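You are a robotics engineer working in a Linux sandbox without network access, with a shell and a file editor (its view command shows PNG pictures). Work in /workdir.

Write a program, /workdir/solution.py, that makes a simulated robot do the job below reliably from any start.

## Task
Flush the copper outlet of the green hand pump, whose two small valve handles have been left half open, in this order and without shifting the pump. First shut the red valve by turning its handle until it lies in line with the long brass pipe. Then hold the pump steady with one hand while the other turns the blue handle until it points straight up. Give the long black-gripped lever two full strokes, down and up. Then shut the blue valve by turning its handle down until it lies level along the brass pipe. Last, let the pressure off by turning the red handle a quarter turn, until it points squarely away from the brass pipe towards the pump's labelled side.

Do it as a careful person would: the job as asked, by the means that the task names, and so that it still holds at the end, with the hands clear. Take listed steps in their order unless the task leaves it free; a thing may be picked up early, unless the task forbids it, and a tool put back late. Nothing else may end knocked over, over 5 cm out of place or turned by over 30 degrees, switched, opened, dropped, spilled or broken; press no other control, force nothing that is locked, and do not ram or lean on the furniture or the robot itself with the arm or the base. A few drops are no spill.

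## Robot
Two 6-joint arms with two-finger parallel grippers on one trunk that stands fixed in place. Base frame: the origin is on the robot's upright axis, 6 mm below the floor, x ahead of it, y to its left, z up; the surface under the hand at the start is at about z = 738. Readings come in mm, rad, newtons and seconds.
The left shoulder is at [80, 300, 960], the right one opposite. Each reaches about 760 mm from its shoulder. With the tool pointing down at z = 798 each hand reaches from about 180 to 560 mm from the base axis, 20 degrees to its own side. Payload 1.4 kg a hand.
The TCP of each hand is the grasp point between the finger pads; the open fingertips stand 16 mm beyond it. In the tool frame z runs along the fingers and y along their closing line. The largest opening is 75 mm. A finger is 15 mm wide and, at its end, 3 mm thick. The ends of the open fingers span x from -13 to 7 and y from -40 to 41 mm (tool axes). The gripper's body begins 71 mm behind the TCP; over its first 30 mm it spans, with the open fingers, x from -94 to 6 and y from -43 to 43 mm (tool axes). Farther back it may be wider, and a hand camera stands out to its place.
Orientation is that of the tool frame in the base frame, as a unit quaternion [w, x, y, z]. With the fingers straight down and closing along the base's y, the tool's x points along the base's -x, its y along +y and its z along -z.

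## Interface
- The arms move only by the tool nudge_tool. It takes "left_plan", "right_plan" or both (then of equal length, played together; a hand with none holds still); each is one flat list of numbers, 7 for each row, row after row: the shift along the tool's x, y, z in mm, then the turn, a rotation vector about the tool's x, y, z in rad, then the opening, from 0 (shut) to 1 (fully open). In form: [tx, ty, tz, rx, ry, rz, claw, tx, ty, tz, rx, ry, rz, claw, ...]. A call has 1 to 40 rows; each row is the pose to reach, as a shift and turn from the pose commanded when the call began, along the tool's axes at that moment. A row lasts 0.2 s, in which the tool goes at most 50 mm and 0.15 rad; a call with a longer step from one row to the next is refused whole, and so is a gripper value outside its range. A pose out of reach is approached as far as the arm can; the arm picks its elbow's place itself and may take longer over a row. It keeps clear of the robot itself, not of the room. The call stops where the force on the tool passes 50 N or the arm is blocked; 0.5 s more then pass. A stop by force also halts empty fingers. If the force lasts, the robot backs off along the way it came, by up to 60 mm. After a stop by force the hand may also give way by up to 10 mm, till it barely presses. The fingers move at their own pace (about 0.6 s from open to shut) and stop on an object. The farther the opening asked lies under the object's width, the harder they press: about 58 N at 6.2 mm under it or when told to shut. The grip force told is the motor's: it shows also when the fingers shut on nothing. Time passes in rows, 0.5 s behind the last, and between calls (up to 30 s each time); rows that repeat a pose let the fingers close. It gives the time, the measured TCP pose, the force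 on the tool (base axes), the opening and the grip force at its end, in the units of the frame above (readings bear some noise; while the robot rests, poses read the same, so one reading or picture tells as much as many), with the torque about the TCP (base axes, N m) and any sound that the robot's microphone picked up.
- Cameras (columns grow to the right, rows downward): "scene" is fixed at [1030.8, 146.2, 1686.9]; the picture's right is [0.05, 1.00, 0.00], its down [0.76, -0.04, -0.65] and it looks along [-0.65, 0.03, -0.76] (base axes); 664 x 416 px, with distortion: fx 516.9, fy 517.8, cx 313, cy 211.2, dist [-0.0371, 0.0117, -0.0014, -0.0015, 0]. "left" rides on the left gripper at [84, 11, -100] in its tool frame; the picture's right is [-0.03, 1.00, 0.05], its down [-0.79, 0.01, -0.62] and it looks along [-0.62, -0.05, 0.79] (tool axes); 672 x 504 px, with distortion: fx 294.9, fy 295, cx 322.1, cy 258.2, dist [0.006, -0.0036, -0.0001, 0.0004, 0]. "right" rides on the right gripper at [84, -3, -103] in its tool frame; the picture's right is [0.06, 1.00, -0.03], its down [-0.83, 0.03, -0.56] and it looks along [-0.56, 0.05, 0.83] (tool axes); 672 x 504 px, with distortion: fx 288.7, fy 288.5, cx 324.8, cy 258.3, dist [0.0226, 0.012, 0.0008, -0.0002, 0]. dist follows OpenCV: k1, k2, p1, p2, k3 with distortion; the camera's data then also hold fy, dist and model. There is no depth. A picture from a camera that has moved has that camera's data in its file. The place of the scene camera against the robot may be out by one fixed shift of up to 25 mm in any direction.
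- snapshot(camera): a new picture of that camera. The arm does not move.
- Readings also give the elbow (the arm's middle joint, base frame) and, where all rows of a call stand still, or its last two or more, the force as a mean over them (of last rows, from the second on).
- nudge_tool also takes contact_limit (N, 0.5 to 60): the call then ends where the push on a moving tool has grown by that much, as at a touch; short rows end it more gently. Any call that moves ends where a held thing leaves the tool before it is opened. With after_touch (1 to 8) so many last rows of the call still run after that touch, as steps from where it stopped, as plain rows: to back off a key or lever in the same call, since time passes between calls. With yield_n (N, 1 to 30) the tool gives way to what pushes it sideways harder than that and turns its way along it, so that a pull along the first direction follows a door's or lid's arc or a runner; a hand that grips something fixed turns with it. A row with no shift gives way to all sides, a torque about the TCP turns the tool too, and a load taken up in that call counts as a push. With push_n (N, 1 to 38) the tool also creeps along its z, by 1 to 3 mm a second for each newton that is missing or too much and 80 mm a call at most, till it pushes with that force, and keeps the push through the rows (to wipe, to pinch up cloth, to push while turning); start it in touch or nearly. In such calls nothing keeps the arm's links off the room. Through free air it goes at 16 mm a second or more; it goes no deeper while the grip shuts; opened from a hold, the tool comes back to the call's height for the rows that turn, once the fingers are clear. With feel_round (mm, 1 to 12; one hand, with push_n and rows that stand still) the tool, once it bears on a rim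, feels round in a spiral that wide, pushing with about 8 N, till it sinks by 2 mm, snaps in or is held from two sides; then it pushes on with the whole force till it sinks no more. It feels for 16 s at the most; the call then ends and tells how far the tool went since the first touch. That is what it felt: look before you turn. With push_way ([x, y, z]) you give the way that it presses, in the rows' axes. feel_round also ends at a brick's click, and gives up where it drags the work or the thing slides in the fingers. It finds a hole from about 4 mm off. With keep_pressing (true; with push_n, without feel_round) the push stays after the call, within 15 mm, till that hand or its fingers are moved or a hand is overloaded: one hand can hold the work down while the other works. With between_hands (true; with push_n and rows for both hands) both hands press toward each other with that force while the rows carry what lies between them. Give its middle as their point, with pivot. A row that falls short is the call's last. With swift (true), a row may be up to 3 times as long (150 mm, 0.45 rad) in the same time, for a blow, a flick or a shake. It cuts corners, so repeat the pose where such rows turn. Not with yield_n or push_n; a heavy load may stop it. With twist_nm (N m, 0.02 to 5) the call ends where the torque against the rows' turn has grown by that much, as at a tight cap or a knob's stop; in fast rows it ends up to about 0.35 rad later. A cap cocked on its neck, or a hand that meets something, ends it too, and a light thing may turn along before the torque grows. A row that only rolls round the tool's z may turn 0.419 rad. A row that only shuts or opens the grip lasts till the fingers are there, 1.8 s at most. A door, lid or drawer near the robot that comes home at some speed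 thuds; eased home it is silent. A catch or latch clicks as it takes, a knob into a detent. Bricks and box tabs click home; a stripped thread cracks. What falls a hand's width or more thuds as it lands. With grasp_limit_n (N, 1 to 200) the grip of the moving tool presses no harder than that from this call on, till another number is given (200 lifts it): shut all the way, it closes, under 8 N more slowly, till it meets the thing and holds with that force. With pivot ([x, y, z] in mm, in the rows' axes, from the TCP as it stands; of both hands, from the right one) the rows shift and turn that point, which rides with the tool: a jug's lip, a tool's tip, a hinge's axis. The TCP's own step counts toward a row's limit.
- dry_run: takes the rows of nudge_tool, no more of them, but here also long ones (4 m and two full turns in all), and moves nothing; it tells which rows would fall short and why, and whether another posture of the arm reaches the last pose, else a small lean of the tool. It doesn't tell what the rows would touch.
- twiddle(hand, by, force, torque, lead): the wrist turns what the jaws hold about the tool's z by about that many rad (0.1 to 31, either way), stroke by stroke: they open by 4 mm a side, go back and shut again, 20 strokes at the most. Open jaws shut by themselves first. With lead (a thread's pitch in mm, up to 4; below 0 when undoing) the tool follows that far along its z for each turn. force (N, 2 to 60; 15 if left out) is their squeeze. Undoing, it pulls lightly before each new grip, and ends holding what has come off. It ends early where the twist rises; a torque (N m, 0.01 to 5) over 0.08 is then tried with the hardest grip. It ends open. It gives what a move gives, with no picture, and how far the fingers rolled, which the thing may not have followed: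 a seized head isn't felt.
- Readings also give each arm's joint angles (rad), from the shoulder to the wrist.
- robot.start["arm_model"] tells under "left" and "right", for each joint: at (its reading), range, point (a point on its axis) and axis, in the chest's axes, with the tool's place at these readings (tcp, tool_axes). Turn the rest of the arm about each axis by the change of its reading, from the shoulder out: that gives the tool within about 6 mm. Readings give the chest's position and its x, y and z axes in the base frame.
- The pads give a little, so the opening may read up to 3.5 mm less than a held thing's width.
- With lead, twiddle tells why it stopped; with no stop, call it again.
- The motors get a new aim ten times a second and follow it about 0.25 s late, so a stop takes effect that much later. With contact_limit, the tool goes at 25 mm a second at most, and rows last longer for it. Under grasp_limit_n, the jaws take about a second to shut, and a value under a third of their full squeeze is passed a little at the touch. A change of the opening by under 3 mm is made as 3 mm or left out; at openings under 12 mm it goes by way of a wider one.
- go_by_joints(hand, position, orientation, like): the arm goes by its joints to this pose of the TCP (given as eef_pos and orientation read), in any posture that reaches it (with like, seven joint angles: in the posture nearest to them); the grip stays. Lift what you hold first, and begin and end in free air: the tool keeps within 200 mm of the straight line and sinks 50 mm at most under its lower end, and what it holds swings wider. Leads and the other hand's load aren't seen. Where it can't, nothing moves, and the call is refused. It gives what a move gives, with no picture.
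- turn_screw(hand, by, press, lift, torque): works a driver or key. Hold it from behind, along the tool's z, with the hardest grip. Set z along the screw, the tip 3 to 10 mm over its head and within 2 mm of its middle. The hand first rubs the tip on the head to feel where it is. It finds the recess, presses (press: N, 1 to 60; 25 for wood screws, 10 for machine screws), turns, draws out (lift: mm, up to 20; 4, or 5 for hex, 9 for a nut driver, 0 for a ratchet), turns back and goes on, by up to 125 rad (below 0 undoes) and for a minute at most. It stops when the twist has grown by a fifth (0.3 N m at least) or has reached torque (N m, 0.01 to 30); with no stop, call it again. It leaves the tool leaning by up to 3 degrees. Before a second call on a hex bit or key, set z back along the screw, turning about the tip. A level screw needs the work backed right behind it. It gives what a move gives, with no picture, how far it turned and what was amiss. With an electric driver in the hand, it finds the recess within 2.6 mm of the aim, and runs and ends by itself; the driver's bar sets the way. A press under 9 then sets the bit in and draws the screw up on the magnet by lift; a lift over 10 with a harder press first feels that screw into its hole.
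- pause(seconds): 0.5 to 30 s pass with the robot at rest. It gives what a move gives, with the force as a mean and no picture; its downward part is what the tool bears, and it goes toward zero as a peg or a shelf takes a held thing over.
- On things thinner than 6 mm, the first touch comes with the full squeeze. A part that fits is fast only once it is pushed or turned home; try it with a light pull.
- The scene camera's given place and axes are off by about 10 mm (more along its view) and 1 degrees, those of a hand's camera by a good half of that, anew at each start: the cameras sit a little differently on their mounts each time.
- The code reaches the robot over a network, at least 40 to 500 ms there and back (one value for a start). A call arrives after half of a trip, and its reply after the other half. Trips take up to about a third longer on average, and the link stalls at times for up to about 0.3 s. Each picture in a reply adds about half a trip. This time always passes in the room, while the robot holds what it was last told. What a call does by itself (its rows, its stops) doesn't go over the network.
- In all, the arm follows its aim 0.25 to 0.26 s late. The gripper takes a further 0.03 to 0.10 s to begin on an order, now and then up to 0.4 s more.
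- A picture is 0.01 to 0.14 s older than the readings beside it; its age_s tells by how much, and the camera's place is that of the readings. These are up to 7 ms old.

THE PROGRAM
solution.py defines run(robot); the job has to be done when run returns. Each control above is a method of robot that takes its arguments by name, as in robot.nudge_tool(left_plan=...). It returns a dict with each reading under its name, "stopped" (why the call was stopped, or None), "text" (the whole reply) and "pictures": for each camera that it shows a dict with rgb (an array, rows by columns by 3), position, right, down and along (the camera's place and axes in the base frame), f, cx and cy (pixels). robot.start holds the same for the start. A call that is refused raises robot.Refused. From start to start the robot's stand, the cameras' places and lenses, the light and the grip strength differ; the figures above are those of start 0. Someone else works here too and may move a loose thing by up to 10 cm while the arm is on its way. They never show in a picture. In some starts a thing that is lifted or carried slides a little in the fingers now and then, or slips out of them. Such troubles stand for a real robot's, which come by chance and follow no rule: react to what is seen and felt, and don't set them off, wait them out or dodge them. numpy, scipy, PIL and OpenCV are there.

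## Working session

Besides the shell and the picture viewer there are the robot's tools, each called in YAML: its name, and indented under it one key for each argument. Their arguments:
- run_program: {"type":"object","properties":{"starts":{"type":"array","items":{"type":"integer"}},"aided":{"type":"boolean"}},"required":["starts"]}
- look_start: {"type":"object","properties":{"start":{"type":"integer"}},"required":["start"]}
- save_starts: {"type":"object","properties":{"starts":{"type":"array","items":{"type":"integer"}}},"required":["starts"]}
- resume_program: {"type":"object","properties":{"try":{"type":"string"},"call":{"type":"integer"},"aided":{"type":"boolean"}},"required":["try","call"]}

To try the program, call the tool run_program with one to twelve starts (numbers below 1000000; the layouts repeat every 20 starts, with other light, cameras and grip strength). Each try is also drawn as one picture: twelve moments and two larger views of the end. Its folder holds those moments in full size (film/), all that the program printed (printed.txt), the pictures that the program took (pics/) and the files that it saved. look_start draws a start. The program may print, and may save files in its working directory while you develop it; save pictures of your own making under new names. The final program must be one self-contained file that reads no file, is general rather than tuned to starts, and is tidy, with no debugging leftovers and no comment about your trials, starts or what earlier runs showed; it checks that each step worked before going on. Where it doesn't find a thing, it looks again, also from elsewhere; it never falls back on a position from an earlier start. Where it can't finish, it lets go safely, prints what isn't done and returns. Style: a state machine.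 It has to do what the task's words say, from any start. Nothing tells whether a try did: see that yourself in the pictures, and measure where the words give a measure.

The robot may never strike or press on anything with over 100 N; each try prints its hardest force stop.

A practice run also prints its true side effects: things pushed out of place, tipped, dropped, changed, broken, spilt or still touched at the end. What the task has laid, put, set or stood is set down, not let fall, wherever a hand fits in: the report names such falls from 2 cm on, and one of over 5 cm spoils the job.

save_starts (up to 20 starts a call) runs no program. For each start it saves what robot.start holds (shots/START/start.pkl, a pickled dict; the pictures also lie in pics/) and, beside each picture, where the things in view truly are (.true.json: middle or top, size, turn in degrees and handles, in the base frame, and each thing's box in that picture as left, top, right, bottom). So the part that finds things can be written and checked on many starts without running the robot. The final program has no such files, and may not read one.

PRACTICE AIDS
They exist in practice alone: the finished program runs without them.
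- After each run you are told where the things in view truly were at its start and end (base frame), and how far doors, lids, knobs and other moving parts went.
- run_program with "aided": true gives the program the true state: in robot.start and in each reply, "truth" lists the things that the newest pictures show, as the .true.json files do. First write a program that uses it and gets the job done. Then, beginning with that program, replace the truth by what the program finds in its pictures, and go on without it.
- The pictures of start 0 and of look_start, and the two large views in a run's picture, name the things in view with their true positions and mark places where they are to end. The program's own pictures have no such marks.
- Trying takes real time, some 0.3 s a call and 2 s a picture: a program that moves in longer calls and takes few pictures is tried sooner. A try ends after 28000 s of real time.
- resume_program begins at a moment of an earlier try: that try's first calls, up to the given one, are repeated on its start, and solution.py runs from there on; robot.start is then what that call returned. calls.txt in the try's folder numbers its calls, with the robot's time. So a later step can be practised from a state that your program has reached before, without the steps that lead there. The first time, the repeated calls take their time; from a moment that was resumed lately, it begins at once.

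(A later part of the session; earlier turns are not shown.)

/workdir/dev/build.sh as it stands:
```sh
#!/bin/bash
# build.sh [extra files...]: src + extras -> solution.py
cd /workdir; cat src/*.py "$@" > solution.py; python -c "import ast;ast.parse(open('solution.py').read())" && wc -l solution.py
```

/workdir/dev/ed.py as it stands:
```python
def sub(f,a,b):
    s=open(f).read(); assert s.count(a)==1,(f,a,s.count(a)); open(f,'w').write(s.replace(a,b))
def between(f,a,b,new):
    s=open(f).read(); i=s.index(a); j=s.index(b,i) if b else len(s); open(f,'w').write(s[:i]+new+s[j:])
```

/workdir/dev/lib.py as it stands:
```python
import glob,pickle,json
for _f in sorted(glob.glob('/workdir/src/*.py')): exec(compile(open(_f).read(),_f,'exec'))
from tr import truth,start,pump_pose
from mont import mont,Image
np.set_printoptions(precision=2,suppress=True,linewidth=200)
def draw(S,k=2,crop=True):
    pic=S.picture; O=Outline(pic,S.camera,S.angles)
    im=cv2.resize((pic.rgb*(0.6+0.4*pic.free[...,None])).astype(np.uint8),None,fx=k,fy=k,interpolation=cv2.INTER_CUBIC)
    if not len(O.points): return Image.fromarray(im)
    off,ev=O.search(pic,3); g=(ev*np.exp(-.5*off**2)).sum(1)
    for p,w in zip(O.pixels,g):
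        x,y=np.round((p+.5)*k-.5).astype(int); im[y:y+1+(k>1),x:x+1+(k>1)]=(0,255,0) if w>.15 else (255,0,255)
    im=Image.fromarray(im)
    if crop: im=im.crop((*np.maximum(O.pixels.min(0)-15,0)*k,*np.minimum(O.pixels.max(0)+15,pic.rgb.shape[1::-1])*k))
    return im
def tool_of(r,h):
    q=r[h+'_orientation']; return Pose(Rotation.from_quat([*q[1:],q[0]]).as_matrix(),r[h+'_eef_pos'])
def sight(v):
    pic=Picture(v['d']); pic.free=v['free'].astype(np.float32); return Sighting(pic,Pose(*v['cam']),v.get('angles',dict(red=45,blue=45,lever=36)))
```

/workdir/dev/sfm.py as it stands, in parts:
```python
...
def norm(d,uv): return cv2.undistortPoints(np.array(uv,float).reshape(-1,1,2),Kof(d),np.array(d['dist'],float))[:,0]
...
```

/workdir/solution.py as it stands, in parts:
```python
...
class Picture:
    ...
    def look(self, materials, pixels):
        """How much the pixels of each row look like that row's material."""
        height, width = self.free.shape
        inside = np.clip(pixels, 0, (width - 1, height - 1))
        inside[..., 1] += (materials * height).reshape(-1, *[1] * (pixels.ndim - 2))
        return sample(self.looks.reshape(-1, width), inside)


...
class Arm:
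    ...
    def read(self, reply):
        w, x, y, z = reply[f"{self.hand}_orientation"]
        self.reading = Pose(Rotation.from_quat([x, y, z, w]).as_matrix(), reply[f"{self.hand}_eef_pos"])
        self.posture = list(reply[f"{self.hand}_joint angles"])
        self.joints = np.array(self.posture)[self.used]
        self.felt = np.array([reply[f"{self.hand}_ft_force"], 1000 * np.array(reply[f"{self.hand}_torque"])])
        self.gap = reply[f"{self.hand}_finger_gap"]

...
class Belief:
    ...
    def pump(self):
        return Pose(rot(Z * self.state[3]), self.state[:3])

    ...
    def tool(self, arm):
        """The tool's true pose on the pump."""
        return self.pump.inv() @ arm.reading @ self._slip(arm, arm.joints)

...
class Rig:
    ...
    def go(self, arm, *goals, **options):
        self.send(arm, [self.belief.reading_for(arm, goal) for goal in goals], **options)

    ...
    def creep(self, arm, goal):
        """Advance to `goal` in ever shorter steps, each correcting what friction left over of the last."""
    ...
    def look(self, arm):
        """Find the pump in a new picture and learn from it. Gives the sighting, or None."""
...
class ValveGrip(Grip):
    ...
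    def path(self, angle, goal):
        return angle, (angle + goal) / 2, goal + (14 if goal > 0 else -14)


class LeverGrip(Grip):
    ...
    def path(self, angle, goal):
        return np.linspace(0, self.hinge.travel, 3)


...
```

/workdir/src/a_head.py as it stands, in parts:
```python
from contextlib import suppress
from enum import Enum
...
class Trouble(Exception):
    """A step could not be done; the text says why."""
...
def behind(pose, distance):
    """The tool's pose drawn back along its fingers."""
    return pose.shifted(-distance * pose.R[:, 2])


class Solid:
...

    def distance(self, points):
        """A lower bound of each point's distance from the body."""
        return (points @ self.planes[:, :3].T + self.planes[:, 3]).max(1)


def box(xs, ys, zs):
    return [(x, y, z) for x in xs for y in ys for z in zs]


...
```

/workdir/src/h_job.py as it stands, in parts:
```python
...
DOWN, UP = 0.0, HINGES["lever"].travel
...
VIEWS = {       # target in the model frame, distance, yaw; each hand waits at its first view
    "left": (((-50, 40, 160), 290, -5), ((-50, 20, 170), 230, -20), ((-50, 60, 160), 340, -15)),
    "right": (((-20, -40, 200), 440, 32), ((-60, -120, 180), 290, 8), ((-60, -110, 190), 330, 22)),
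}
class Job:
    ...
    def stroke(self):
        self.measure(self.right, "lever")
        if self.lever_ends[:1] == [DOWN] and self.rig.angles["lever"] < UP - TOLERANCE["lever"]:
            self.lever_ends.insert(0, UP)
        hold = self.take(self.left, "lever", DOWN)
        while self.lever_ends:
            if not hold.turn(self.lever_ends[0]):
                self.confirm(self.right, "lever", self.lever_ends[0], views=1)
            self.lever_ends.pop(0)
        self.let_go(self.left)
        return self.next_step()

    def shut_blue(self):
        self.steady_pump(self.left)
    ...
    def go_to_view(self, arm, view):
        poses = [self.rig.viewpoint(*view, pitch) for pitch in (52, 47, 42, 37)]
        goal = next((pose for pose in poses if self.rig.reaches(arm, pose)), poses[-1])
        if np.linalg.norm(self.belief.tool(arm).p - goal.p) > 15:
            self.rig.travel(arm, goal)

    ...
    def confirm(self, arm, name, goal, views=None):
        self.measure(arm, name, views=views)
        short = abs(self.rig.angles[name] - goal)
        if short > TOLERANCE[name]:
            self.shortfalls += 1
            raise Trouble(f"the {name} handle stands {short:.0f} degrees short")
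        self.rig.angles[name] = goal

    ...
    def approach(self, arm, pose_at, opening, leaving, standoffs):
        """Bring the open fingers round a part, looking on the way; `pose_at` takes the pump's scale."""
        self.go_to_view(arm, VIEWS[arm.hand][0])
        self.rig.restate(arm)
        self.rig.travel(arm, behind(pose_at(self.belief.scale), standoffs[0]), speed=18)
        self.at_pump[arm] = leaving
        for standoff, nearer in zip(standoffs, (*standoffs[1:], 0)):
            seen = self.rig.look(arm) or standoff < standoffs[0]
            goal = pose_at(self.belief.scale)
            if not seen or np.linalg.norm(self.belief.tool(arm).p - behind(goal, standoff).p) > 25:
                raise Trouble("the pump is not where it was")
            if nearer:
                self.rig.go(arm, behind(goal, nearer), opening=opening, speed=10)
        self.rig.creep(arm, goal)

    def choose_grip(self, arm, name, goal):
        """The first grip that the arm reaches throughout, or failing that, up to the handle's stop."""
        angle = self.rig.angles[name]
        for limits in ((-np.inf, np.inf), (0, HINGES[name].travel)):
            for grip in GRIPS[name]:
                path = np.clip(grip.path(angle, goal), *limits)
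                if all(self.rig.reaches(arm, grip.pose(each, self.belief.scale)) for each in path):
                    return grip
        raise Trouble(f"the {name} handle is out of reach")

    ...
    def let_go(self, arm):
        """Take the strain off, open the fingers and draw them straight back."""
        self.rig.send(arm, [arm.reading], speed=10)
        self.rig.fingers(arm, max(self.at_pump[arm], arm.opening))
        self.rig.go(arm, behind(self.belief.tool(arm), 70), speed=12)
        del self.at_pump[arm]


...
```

```bash
cd /workdir && cat > /tmp/e.py <<'E'
import sys; sys.path.insert(0,'/workdir/dev')
from ed import *
a='/workdir/src/a_head.py'
sub(a,'from contextlib import suppress','''"""Flush the copper outlet of the green hand pump.

The hand cameras find the pump by fitting a model of its shape to their pictures; every such look
also tells how far the hands truly are from where they are read. A state machine (Job) then works
the two valves and the lever in the given order. It drives each handle until its stop is felt and
checks the handle's angle in a picture before it goes on.

Lengths are in mm, forces in N and torques in N mm.
"""

from contextlib import suppress''')
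between(a,'\n    def distance(self, points):','\n\ndef box(','')
open('/workdir/dev/lib.py','a').write("Solid.distance=lambda s,P:(P@s.planes[:,:3].T+s.planes[:,3]).max(1)\n")
j='/workdir/src/h_job.py'
sub(j,'if self.lever_ends[:1] == [DOWN] and','if self.lever_ends[:1] != [UP] and')
sub(j,'''            self.lever_ends.pop(0)
        self.let_go(self.left)
''','''            self.lever_ends.pop(0)
        self.let_go(self.left)
        self.go_to_view(self.left, VIEWS["left"][0])
        self.confirm(self.right, "lever", UP)
''')
between(j,'        for standoff, nearer in zip','    def choose_grip','''        seen = False
        for standoff, nearer in zip(standoffs, (*standoffs[1:], 0)):
            seen = bool(self.rig.look(arm)) or seen
            goal = pose_at(self.belief.scale)
            if np.linalg.norm(self.belief.tool(arm).p - behind(goal, standoff).p) > 25:
                raise Trouble("the pump is not where it was")
            if nearer:
                self.rig.go(arm, behind(goal, nearer), opening=opening, speed=10)
        if not seen:
            raise Trouble("the pump is not to be seen from close by")
        self.rig.creep(arm, goal)

''')
import glob,re
for f in sorted(glob.glob('/workdir/src/*.py')):
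    s=open(f).read().strip('\n')+'\n'
    open(f,'w').write(s if 'a_head' in f else '\n\n'+s)
E
python /tmp/e.py && dev/build.sh && awk 'length>110{print FILENAME":"FNR": "$0}' src/*.py; python -m pyflakes solution.py; python -m pycodestyle --max-line-length=110 solution.py | head
```

```text
1138 solution.py
src/c_vision.py:69:                  * ramp(saturation, 0.5 * least, 1.7 * least) for name, (middle, width, least) in HUES.items()}
src/c_vision.py:280:         shifts = shift + np.stack(np.meshgrid(line, line, line[::2] * (1 if span > 5 else 2)), -1).reshape(-1, 3)
src/e_belief.py:72:             gain = self.covariance @ slopes.T @ np.linalg.inv(slopes @ self.covariance @ slopes.T + sighting.doubt)
src/f_rig.py:32:         self._move(arm, poses[-1], self.robot.nudge_tool, **{f"{arm.hand}_plan": np.ravel(rows).tolist()}, **options)
src/g_grips.py:133:         exerted = self.rig.strain(self.arm, grip.pose(aim, self.scale), wrench, opening=grip.opening(aim), speed=speed)
python3.13: No module named pyflakes
python3.13: No module named pycodestyle
```

```bash
cd /workdir && ls src dev && cat dev/build.sh && wc -l src/* solution.py
```

```text
dev:
build.sh
c1.py
c10.py
c11.py
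c12.py
c13.py
c2.py
c3.py
c4.py
c5.py
c6.py
c7.py
c8.py
c9.py
cams2.pkl
clear.py
crop.py
ed.py
err.py
ex1.py
exp1.py
exp2.py
exp3.py
exp4.py
f1.py
f2.py
f3.py
f4.py
fing.py
fing2.py
fing3.py
gr.py
gr2.py
gr3.py
hand1.py
harness.py
kin.py
lev.py
lib.py
mont.py
mounts.pkl
out.sh
pick.py
rl.py
sfm.pkl
sfm.py
shape.py
sum.py
t1.py
t2.py
t3.py
t5.py
t6.py
tank.py
tr.py
tr2.py
v1.py
v2.py
v3.py
v4.py
v5.py
views.pkl

src:
a_head.py
b_model.py
c_vision.py
d_arm.py
e_belief.py
f_rig.py
g_grips.py
h_job.py
#!/bin/bash
# build.sh [extra files...]: src + extras -> solution.py
cd /workdir; cat src/*.py "$@" > solution.py; python -c "import ast;ast.parse(open('solution.py').read())" && wc -l solution.py
   137 src/a_head.py
    59 src/b_model.py
   289 src/c_vision.py
    55 src/d_arm.py
    75 src/e_belief.py
   139 src/f_rig.py
   159 src/g_grips.py
   225 src/h_job.py
  1138 solution.py
  2276 total
```

```bash
cd /workdir && cat src/a_head.py src/b_model.py src/c_vision.py
```

```text
"""Flush the copper outlet of the green hand pump.

The hand cameras find the pump by fitting a model of its shape to their pictures; every such look
also tells how far the hands truly are from where they are read. A state machine (Job) then works
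the two valves and the lever in the given order. It drives each handle until its stop is felt and
checks the handle's angle in a picture before it goes on.

Lengths are in mm, forces in N and torques in N mm.
"""

from contextlib import suppress
from enum import Enum

import cv2
import numpy as np
from scipy.spatial import ConvexHull
from scipy.spatial.transform import Rotation

X, Y, Z = np.eye(3)
HANDS = ("left", "right")


class Trouble(Exception):
    """A step could not be done; the text says why."""


# ---------------------------------------------------------------- geometry

def unit(v):
    return v / np.linalg.norm(v, axis=-1, keepdims=True)


def rot(vector):
    return Rotation.from_rotvec(vector).as_matrix()


def rotvec(matrix):
    return Rotation.from_matrix(matrix).as_rotvec()


class Pose:
    """A rigid frame: axes R (as columns) and origin p."""

    def __init__(self, R=None, p=(0, 0, 0)):
        self.R = np.eye(3) if R is None else R
        self.p = np.array(p, float)

    def __matmul__(self, other):
        return Pose(self.R @ other.R, self(other.p))

    def __call__(self, points):
        return np.asarray(points, float) @ self.R.T + self.p

    def inv(self):
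        return Pose(self.R.T, -self.p @ self.R)

    def shifted(self, shift):
        return Pose(self.R, self.p + shift)

    def turned(self, vector, about):
        R = rot(vector)
        return Pose(R @ self.R, about + R @ (self.p - about))

    def way_to(self, other):
        """The shift and the turn (six numbers) that lead to `other`."""
        return np.concatenate([other.p - self.p, rotvec(other.R @ self.R.T)])

    def moved(self, way):
        return Pose(rot(way[3:]) @ self.R, self.p + way[:3])


def tool_axes(yaw, pitch, roll=0.0):
    """Axes of a tool that points `yaw` degrees to the left and `pitch` degrees below level."""
    yaw, pitch, roll = np.radians([yaw, pitch, roll])
    return rot(Z * yaw) @ rot(Y * (np.pi / 2 + pitch)) @ rot(Z * roll)


def behind(pose, distance):
    """The tool's pose drawn back along its fingers."""
    return pose.shifted(-distance * pose.R[:, 2])


class Solid:
    """A convex body of one material; `joint` names the hinge that it turns with."""

    def __init__(self, corners, material, joint=None):
        self.corners, self.material, self.joint = np.array(corners, float), material, joint
        hull = ConvexHull(self.corners)
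        self.planes = np.unique(hull.equations.round(6), axis=0)
        edges = []
        for face, neighbours in enumerate(hull.neighbors):
            for k, other in enumerate(neighbours):
                normals = hull.equations[[face, other], :3]
                if face < other and normals[0] @ normals[1] < 0.9999:
                    a, b = self.corners[np.delete(hull.simplices[face], k)]
                    count = int(np.ceil(np.linalg.norm(b - a) / (1.5 if joint else 3.0)))
                    edges += [[a + (b - a) * (i + 0.5) / count, (b - a) / count, *normals]
                              for i in range(count)]
        self.edges = np.array(edges)    # per piece of edge: middle, length vector, both face normals
        self.middle = self.corners.mean(0)
        self.radius = np.linalg.norm(self.corners - self.middle, axis=1).max()

    def outline(self, eye):
        """The pieces of edge that form the body's outline as seen from `eye`."""
        facing = np.einsum("nk,nfk->nf", eye - self.edges[:, 0], self.edges[:, 2:])
        return self.edges[facing[:, 0] * facing[:, 1] < 0]

    def hit(self, eye, rays):
        """How far each unit ray from `eye` goes until it meets the body (inf for a miss)."""
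        depth = np.full(len(rays), np.inf)
        to_middle = self.middle - eye
        near = to_middle @ to_middle - (rays @ to_middle) ** 2 < self.radius ** 2
        slope = rays[near] @ self.planes[:, :3].T + 1e-12
        reach = -(self.planes[:, :3] @ eye + self.planes[:, 3]) / slope
        enter = np.where(slope < 0, reach, 0).max(1, initial=0)
        leave = np.where(slope > 0, reach, np.inf).min(1, initial=np.inf)
        depth[near] = np.where(enter < leave, enter, np.inf)
        return depth


def box(xs, ys, zs):
    return [(x, y, z) for x in xs for y in ys for z in zs]


def rod(a, b, radius, sides=20):
    a, b = np.array(a, float), np.array(b, float)
    u = unit(np.cross(b - a, Z if abs(unit(b - a)[2]) < 0.5 else X))
    v = np.cross(unit(b - a), u)
    turns = np.arange(sides) * 2 * np.pi / sides
    ring = radius * (np.outer(np.cos(turns), u) + np.outer(np.sin(turns), v))
    return np.vstack([a + ring, b + ring])


def tub(half_x, half_y, radius, bottom, top):
    return np.vstack([rod((x, y, bottom), (x, y, top), radius)
                      for x in (radius - half_x, half_x - radius)
                      for y in (radius - half_y, half_y - radius)])


# ---------------------------------------------------------------- the pump's shape
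# Model frame: origin under the tank's middle, -x out of the labelled side, y along the brass
# pipe towards the gauge, z up. Lengths are proportions; the real size is measured.

class Hinge:
    """A turning part. Its angle is in degrees; at 0 it points along -y."""

    def __init__(self, pivot, axis, travel):
        self.pivot, self.axis, self.travel = np.array(pivot, float), axis, travel

    def at(self, angle):
        return Pose().turned(self.axis * np.radians(angle), self.pivot)


HINGES = {"red": Hinge((-48, 40, 171), -Z, 90.0),
          "blue": Hinge((-71, -110, 173), -X, 90.0),
          "lever": Hinge((40, 160, 205), -X, 36.0)}

GAUGE = Solid(rod((-61, 128, 205), (-36, 128, 205), 25, 48), "steel")
PUMP = [
    Solid(np.vstack([tub(75, 171.5, 25, 4, 5), tub(79, 176, 29, 118, 119)]), "green"),
    Solid(tub(82, 179.5, 32, 118.5, 122.5), "green"),
    Solid(box((-83.3, -82), (-85.4, 85.4), (33.6, 78)), "white"),
    Solid(box((-83.3, -82), (-85, 85), (78, 95)), "black"),
    Solid(rod((-48, -150, 146), (-48, 128, 146), 7.5), "brass"),
    *[Solid(box((-48 - h, -48 + h), (y - h, y + h), (146 - h, 146 + h)), "brass")
      for y, h in ((128, 11), (40, 11), (-30, 11), (-70, 10), (-110, 11))],
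    Solid(rod((-48, -70, 146), (0, -70, 146), 8.5), "brass"),
    Solid(rod((-48, 105, 146), (40, 105, 146), 7.5), "brass"),
    Solid(rod((-48, -30, 157), (-48, -30, 167), 12), "brass"),
    Solid(rod((-48, -30, 167), (-48, -30, 182.5), 15.3), "brass"),
    Solid(rod((-48, 40, 115), (-48, 40, 135), 3.2), "copper"),
    Solid(rod((-48, -110, 157), (-48, -110, 187), 11), "steel"),
    Solid(rod((-48, -110, 187), (-48, -110, 196), 11.8), "brass"),
    Solid(rod((-48, -110, 196), (-48, -110, 250), 6.8), "copper"),
    Solid(box((-58, -38), (-164, -150), (123, 157)), "steel"),
    Solid(rod((-48, 128, 157), (-48, 128, 181), 7.5), "brass"),
    GAUGE,
    *[Solid(rod((x, y, 122.5), (x, y, 126.3), 4.1, 10), "steel")
      for x, y in ((-65.5, 158), (-70, 80), (-66, -153), (66, -153), (70, 80))],
    Solid(rod((40, 105, 123), (40, 105, 176), 14), "brass"),
    Solid(box((30, 50), (150, 170), (123, 215)), "steel"),
    Solid(box((-54, -42), (-5, 25), (168, 173.5)), "red", "red"),
    Solid(box((-54, -42), (25, 46), (169.5, 171.5)), "steel", "red"),
    Solid(box((-73.7, -68.5), (-169, -125.5), (167, 179)), "blue", "blue"),
    Solid(box((-71.2, -69.5), (-125.5, -104), (167, 179)), "steel", "blue"),
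    Solid(box((37.5, 42.5), (-40, 160), (195.5, 214.5)), "steel", "lever"),
    Solid(rod((40, -40, 205), (40, -150, 205), 11.8), "black", "lever"),
    Solid(rod((40, -37, 205), (40, -42, 205), 14.5), "black", "lever"),
]



def part_poses(angles):
    """The pose of each of the pump's solids with the hinges at these angles."""
    poses = {name: hinge.at(angles[name]) for name, hinge in HINGES.items()}
    return [poses.get(solid.joint, Pose()) for solid in PUMP]


# ---------------------------------------------------------------- seeing the pump

MATERIALS = ("green", "brass", "copper", "red", "blue", "white", "steel", "black")
HUES = {"green": (172, 38, 0.06), "brass": (50, 17, 0.25), "copper": (32, 15, 0.25),
        "red": (7, 18, 0.2), "blue": (223, 20, 0.22)}     # hue, its width, least saturation


def ramp(value, low, high):
    return np.clip((value - low) / (high - low), 0, 1)


def spread(shift, turn):
    """The covariance of a pose that is unsure by `shift` mm and `turn` degrees."""
    return np.diag(np.repeat([shift, np.radians(turn)], 3) ** 2)


def sample(image, pixels):
    """Bilinear values of `image` at an array of (column, row) pairs."""
    flat = pixels.reshape(-1, 2).astype(np.float32)
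    padded = np.resize(flat, (-(-len(flat) // 1024), 1024, 2))
    values = cv2.remap(image, padded, None, cv2.INTER_LINEAR)
    return values.reshape(-1, *image.shape[2:])[:len(flat)].reshape(*pixels.shape[:-1], *image.shape[2:])


def hand_parts(gap):
    """The corners of the fingers and of the gripper's body, in the tool frame."""
    fingers = []
    for side in (-1, 1):
        pad, tip, root = (side * (gap / 2 + t) for t in (0, 3, 22))
        fingers.append(box((-8, 6), (pad, tip), (16,)) + box((-85, 6), (pad, root), (-58, -71)))
    return fingers + [box((-94, 6), (-45, 45), (-103, -66))]


WRIST_PARTS = [box((-100, -10), (-32, 32), (-230, -103)), box((-10, 125), (-22, 22), (-160, -105))]
CAMERA_PLACE = np.array([84.0, 0.0, -100.0])
CLEAR_VIEW = np.array([-0.37, 0.0, 0.93])       # from the camera past the fingertips


class Picture:
    """One camera picture, with how much each pixel looks like each of the pump's materials."""

    def __init__(self, data):
        self.rgb = np.asarray(data["rgb"])
        self.focal = np.array([data["f"], data.get("fy", data["f"])])
        self.centre = np.array([data["cx"], data["cy"]])
        self.dist = np.array(data.get("dist", np.zeros(5)), float)
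        axes = np.array([data["right"], data["down"], data["along"]]).T
        self.pose = Pose(Rotation.from_matrix(axes).as_matrix(), data["position"])
        self.free = np.zeros(self.rgb.shape[:2], np.float32)
        self.free[3:-3, 3:-3] = 1
        self.smooth = cv2.GaussianBlur(self.rgb.astype(np.float32), (0, 0), 0.6)
        self.looks = self._classify()

    def _classify(self):
        log = np.log(self.smooth + 10)
        light = log.mean(2)
        tint = log - light[..., None]
        usable = tint[(light > np.median(light)) & (self.rgb.max(2) < 250)]
        cast = np.zeros(3, np.float32)
        for width in (0.3, 0.15, 0.1):
            greys = usable[np.linalg.norm(usable - cast, axis=1) < width]
            cast = np.median(greys, axis=0) if len(greys) > 200 else cast
        r, g, b = np.moveaxis(tint - cast, 2, 0)
        u, v = r - (g + b) / 2, (g - b) * 0.866
        hue, saturation = np.degrees(np.arctan2(v, u)), np.hypot(u, v)
        looks = {name: np.exp(-0.5 * (((hue - middle + 180) % 360 - 180) / width) ** 4)
                 * ramp(saturation, 0.5 * least, 1.7 * least) for name, (middle, width, least) in HUES.items()}
        grey = ramp(-saturation, -0.5, -0.25)
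        light = light - np.percentile(light, 85)
        looks["white"] = grey * ramp(light, -1.7, -0.9)
        looks["steel"] = grey * ramp(light, -1.8, -1.0)
        looks["black"] = grey * ramp(-light, 0.6, 1.1)
        return np.stack([looks[name] for name in MATERIALS]).astype(np.float32)

    def project(self, points):
        """Pixels of points given in the camera's frame."""
        xy = np.clip(points[..., :2] / np.maximum(points[..., 2:], 1.0), -2, 2)
        x, y = xy[..., 0], xy[..., 1]
        k1, k2, p1, p2, k3 = self.dist
        r2 = x * x + y * y
        lens = np.minimum(r2, 2.5)
        gain = 1 + lens * (k1 + lens * (k2 + lens * k3))
        bent = np.stack([x * gain + 2 * p1 * x * y + p2 * (r2 + 2 * x * x),
                         y * gain + p1 * (r2 + 2 * y * y) + 2 * p2 * x * y], -1)
        return bent * self.focal + self.centre

    def hide(self, points):
        """Leave out the part of the picture that a convex body (camera frame) covers."""
        if points[:, 2].max() > 0:
            hull = cv2.convexHull(self.project(points).astype(np.int32))
            cv2.fillConvexPoly(self.free, hull, 0)
            cv2.polylines(self.free, [hull], True, 0, 16)

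    def look(self, materials, pixels):
        """How much the pixels of each row look like that row's material."""
        height, width = self.free.shape
        inside = np.clip(pixels, 0, (width - 1, height - 1))
        inside[..., 1] += (materials * height).reshape(-1, *[1] * (pixels.ndim - 2))
        return sample(self.looks.reshape(-1, width), inside)


class Outline:
    """The borders between materials that a camera at `camera` (model frame) should see."""

    def __init__(self, picture, camera, angles, only=None):
        poses = part_poses(angles)
        points, spans, sides, owners = [], [], [], []
        for index, (solid, pose) in enumerate(zip(PUMP, poses)):
            if only and solid.joint != only:
                continue
            eye = pose.inv()(camera.p)
            edges = solid.outline(eye)
            side = unit(np.cross(edges[:, 1], edges[:, 0] - eye))
            side *= np.sign(((edges[:, 0] - solid.middle) * side).sum(1))[:, None]
            points.append(pose(edges[:, 0]))
            spans.append(edges[:, 1] @ pose.R.T)
            sides.append(side @ pose.R.T)
            owners.append(np.full(len(edges), index))
        points, spans, sides, owners = map(np.concatenate, (points, spans, sides, owners))
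        step = sides * np.linalg.norm(points - camera.p, axis=1)[:, None] / picture.focal[0]
        rays = unit(np.vstack([points + k * step for k in (-1.5, -0.2, 0.5, 2.5)]) - camera.p)
        depths = np.array([s.hit(p.inv()(camera.p), rays @ p.R) for s, p in zip(PUMP, poses)])
        first = np.where(np.isfinite(depths.min(0)), depths.argmin(0), -1).reshape(4, -1)
        material = np.array([MATERIALS.index(s.material) for s in PUMP] + [-1])[first]
        to_camera = camera.inv()
        pixels = picture.project(to_camera(points))
        keep = ((first[1] == owners) & (material[0] == material[1]) & (material[2] != material[1])
                & (material[3] != material[1]) & (sample(picture.free, pixels) > 0.99))
        self.points, self.owners, self.pixels = points[keep], owners[keep], pixels[keep]
        self.inner, self.outer = material[1, keep], material[3, keep]
        self.joints = np.array([s.joint or "" for s in PUMP])[self.owners]
        along = picture.project(to_camera(self.points + spans[keep])) - self.pixels
        outward = picture.project(to_camera(self.points + step[keep])) - self.pixels
        self.weights = np.minimum(np.linalg.norm(along, axis=1) / 3, 1)
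        self.normals = unit(along[:, ::-1] * (1, -1) + 1e-9)
        self.normals *= np.sign((self.normals * outward).sum(1))[:, None]
        self.slack = 0.5 * picture.focal[0] / to_camera(self.points)[:, 2:]     # the model's error in pixels

    def search(self, picture, reach):
        """For each border point, the evidence of such a border at offsets along its normal."""
        offsets = np.arange(-reach - 2, reach + 2.01, 0.5)
        pixels = self.pixels[:, None] + offsets[:, None] * self.normals[:, None]
        colours = sample(picture.smooth, pixels)
        own = picture.look(self.inner, pixels)
        other = picture.look(np.maximum(self.outer, 0), pixels)
        change = colours[:, 5:-3] - colours[:, 3:-5] + 0.5 * (colours[:, 6:-2] - colours[:, 2:-6])
        brighter = change.mean(2)
        tinted = np.linalg.norm(change - brighter[..., None], axis=2)
        contrast = np.hypot(brighter, 1.5 * tinted)
        known = (self.outer >= 0)[:, None]
        coloured = (self.inner < len(HUES))[:, None]
        fitting = own[:, :-8] * np.where(known, 0.25 + 0.75 * other[:, 8:], 1)
        fitting *= np.where(coloured, 1 - 0.9 * own[:, 8:], 1)
        fitting *= np.where((self.inner == MATERIALS.index("white"))[:, None], brighter < 0, 1)
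        fitting *= np.where((self.inner == MATERIALS.index("black"))[:, None], brighter > 0, 1)
        before, here, after = contrast[:, :-2], contrast[:, 1:-1], contrast[:, 2:]
        peak = (here > before) & (here >= after) & (sample(picture.free, pixels[:, 5:-5]) > 0.99)
        fine = 0.25 * (after - before) / np.maximum(2 * here - before - after, 1e-6)
        faint = 0.15 * (colours[:, 5:-5].mean(2) + 15)
        evidence = peak * fitting[:, 1:-1] * here ** 2 / (here ** 2 + faint ** 2)
        return offsets[5:-5] + np.clip(fine, -0.25, 0.25), evidence


class Sighting:
    """The camera's pose in the model frame and the hinges' angles, fitted to one picture."""

    def __init__(self, picture, camera, angles):
        self.picture, self.camera, self.angles = picture, camera, dict(angles)
        self.match, self.support, self.doubt = 0.0, 0.0, None

    def refine(self, blurs=(8, 5, 3, 2, 1.2, 0.8)):
        for blur in blurs:
            outline = Outline(self.picture, self.camera, self.angles)
            if len(outline.points) < 30:
                self.match = self.support = 0.0
                break
            offsets, evidence = outline.search(self.picture, np.ceil(2.5 * blur + 2))
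            self._settle(outline, offsets, evidence, blur)
        return self

    def _settle(self, outline, offsets, evidence, blur):
        """Move the camera and the hinges until the outline lies on the borders found."""
        picture, points, normals = self.picture, outline.points.copy(), outline.normals
        damping = np.diag([0.02] * 3 + [1500] * 3 + [100] * 3) * blur ** 2 / 4
        for _ in range(8):
            local = self.camera.inv()(points)
            pixels = picture.project(local)
            errors = offsets - ((pixels - outline.pixels) * normals).sum(1)[:, None]
            shares = evidence * np.exp(-0.5 * (errors / np.hypot(blur, outline.slack)) ** 2)
            total = shares.sum(1)
            error = (shares * errors).sum(1) / (total + 1e-9)
            weight = outline.weights * total / (total + 0.15)
            slope = np.stack([((picture.project(local + 0.1 * axis) - pixels) * normals).sum(1) * 10
                              for axis in (X, Y, Z)], 1) @ self.camera.R.T
            turning = [(outline.joints == name) * (np.cross(h.axis, points - h.pivot) * slope).sum(1)
                       for name, h in HINGES.items()]
            jacobian = np.column_stack([-slope, np.cross(slope, points - self.camera.p), *turning])
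            normal = jacobian.T @ (weight[:, None] * jacobian)
            step = np.linalg.solve(normal + damping, jacobian.T @ (weight * error))
            self.camera = self.camera.moved(step[:6])
            for (name, hinge), turn in zip(HINGES.items(), np.degrees(step[6:])):
                self.angles[name] += turn
                points[outline.joints == name] = hinge.at(turn)(points[outline.joints == name])
        fixed = outline.joints == ""
        found, whole = ((jacobian[:, :6].T * w * fixed) @ jacobian[:, :6] for w in (weight, outline.weights))
        by_direction = np.linalg.eigvals(np.linalg.solve(whole[:3, :3] + damping[:3, :3], found[:3, :3])).real
        self.support = weight[fixed].sum()
        self.match = (self.support / max(outline.weights[fixed].sum(), 1) + by_direction.min()) / 2
        self.doubt = 9 * np.linalg.inv(found + damping[:6, :6]) + spread(0.6, 0.15)

    def measure(self, name):
        """A hinge's angle, searched over its whole travel; None if its handle isn't plain to see."""
        results = [(0.0, 0.0, 1e3)]
        for angle in np.linspace(-0.1, 1.1, 109) * HINGES[name].travel:
            outline = Outline(self.picture, self.camera, {**self.angles, name: angle}, only=name)
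            weights = outline.weights * (np.linalg.norm(outline.points - HINGES[name].pivot, axis=1) > 17)
            if weights.sum() > 8:
                offsets, evidence = outline.search(self.picture, 4)
                found = (evidence * np.exp(-0.5 * (offsets / np.hypot(1, outline.slack)) ** 2)).sum(1)
                results.append((angle, weights @ (found / (found + 0.15)), weights.sum()))
        angle, found, whole = max(results, key=lambda r: r[1] - 0.25 * r[2])
        return angle if len(results) > 55 and found > max(6, 0.38 * whole) else None


def surface_points(eye, angles, rng):
    """Points of the pump seen from `eye`, with their materials and weights for a match by area."""
    poses = part_poses(angles)
    aims = [rng.uniform((-110, -215, -25), (110, 215, 150), (900, 3))]
    aims += [pose(rng.uniform(s.corners.min(0), s.corners.max(0), (16, 3))) for s, pose in zip(PUMP, poses)]
    aims = np.vstack(aims)
    rays = unit(aims - eye)
    depths = np.array([s.hit(p.inv()(eye), rays @ p.R) for s, p in zip(PUMP, poses)])
    met = np.isfinite(depths.min(0))
    names = np.array([s.material for s in PUMP])[depths.argmin(0)]
    points = np.where(met[:, None], eye + rays * np.where(met, depths.min(0), 0)[:, None], aims)
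    groups = [(~met, "green", -0.8, 120)]
    groups += [(met & (names == name), name, weight, count) for name, weight, count in (
        ("green", 1.0, 130), ("white", 0.3, 30), ("brass", 0.8, 80), ("red", 0.15, 10), ("blue", 0.25, 10))]
    groups.append((met & (names == "white"), "green", -0.3, 30))
    chosen = [np.flatnonzero(mask)[rng.permutation(mask.sum())[:count]] for mask, _, _, count in groups]
    materials = np.concatenate([np.full(len(c), MATERIALS.index(g[1])) for c, g in zip(chosen, groups)])
    weights = np.concatenate([np.full(len(c), g[2] / max(len(c), 1)) for c, g in zip(chosen, groups)])
    return points[np.concatenate(chosen)], materials, weights


def search_by_area(picture, camera, doubt, angles, rng):
    """The camera pose that matches the picture's colours best; `doubt` is the covariance of `camera`."""
    mean, covariance, eye = np.zeros(6), doubt, camera.p
    for count in (8000, 2500, 1200, 800, 600, 600, 400, 400, 400):
        points, materials, weights = surface_points(eye, angles, rng)
        tries = rng.multivariate_normal(mean, covariance, count)
        local = (points - (camera.p + tries[:, None, :3])) @ (rot(tries[:, 3:]) @ camera.R)
        pixels = picture.project(local.swapaxes(0, 1).astype(np.float32))
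        scores = weights @ ((picture.look(materials, pixels) - 0.3) * sample(picture.free, pixels))
        scores -= 0.004 * (tries @ np.linalg.inv(doubt) * tries).sum(1)
        best = tries[np.argsort(-scores)[:24]]
        mean, covariance = best[:12].mean(0), 1.2 * np.cov(best.T) + 0.04 * covariance
        eye = camera.p + mean[:3]
    return camera.moved(mean)


FINGER_RIM = np.array([(6.5, 22.7, -49), (6.5, 6.5, -10.5), (6.5, 1.8, 16.1), (6.5, -1.2, 14.8),
                       (-6.7, -1.4, 12.5), (-50.9, 1.7, -35)])     # a finger's outline, from its pad


def find_mount(pictures, mount, gap):
    """Correct the camera's place on the hand by where the open fingers show in its pictures."""
    pieces = [(a + (b - a) * t, unit(b - a)) for a, b in zip(FINGER_RIM, FINGER_RIM[1:])
              for t in np.linspace(0.1, 0.9, 4 + int(np.linalg.norm(b - a) / 4))]
    rim = np.array(pieces) + ((0, gap / 2, 0), (0, 0, 0))
    rim = np.vstack([rim, rim * (1, -1, 1)])
    points, lens = mount.inv()(rim[:, 0]), pictures[0]
    along = lens.project(points + rim[:, 1] @ mount.R) - lens.project(points)
    normals = unit(along[:, ::-1] * (1, -1))
    shift = np.zeros(3)
    for span, step, blur in ((18, 1.0, 1.5), (2, 0.2, 0.5)):
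        line = np.arange(-span, span + 0.01, step)
        shifts = shift + np.stack(np.meshgrid(line, line, line[::2] * (1 if span > 5 else 2)), -1).reshape(-1, 3)
        pixels = lens.project(points - shifts[:, None])
        scores = np.zeros(len(shifts))
        for picture in pictures:
            image = cv2.GaussianBlur(picture.smooth, (0, 0), blur)
            change = sample(image, pixels + normals) - sample(image, pixels - normals)
            contrast = np.linalg.norm(change + 2 * (change - change.mean(2, keepdims=True)), axis=2)
            scores += (contrast / (contrast + 40)).mean(1) / len(pictures)
        shift = shifts[np.argmax(scores - 5e-5 * (shifts ** 2).sum(1))]
    return mount.shifted(mount.R @ shift)
```

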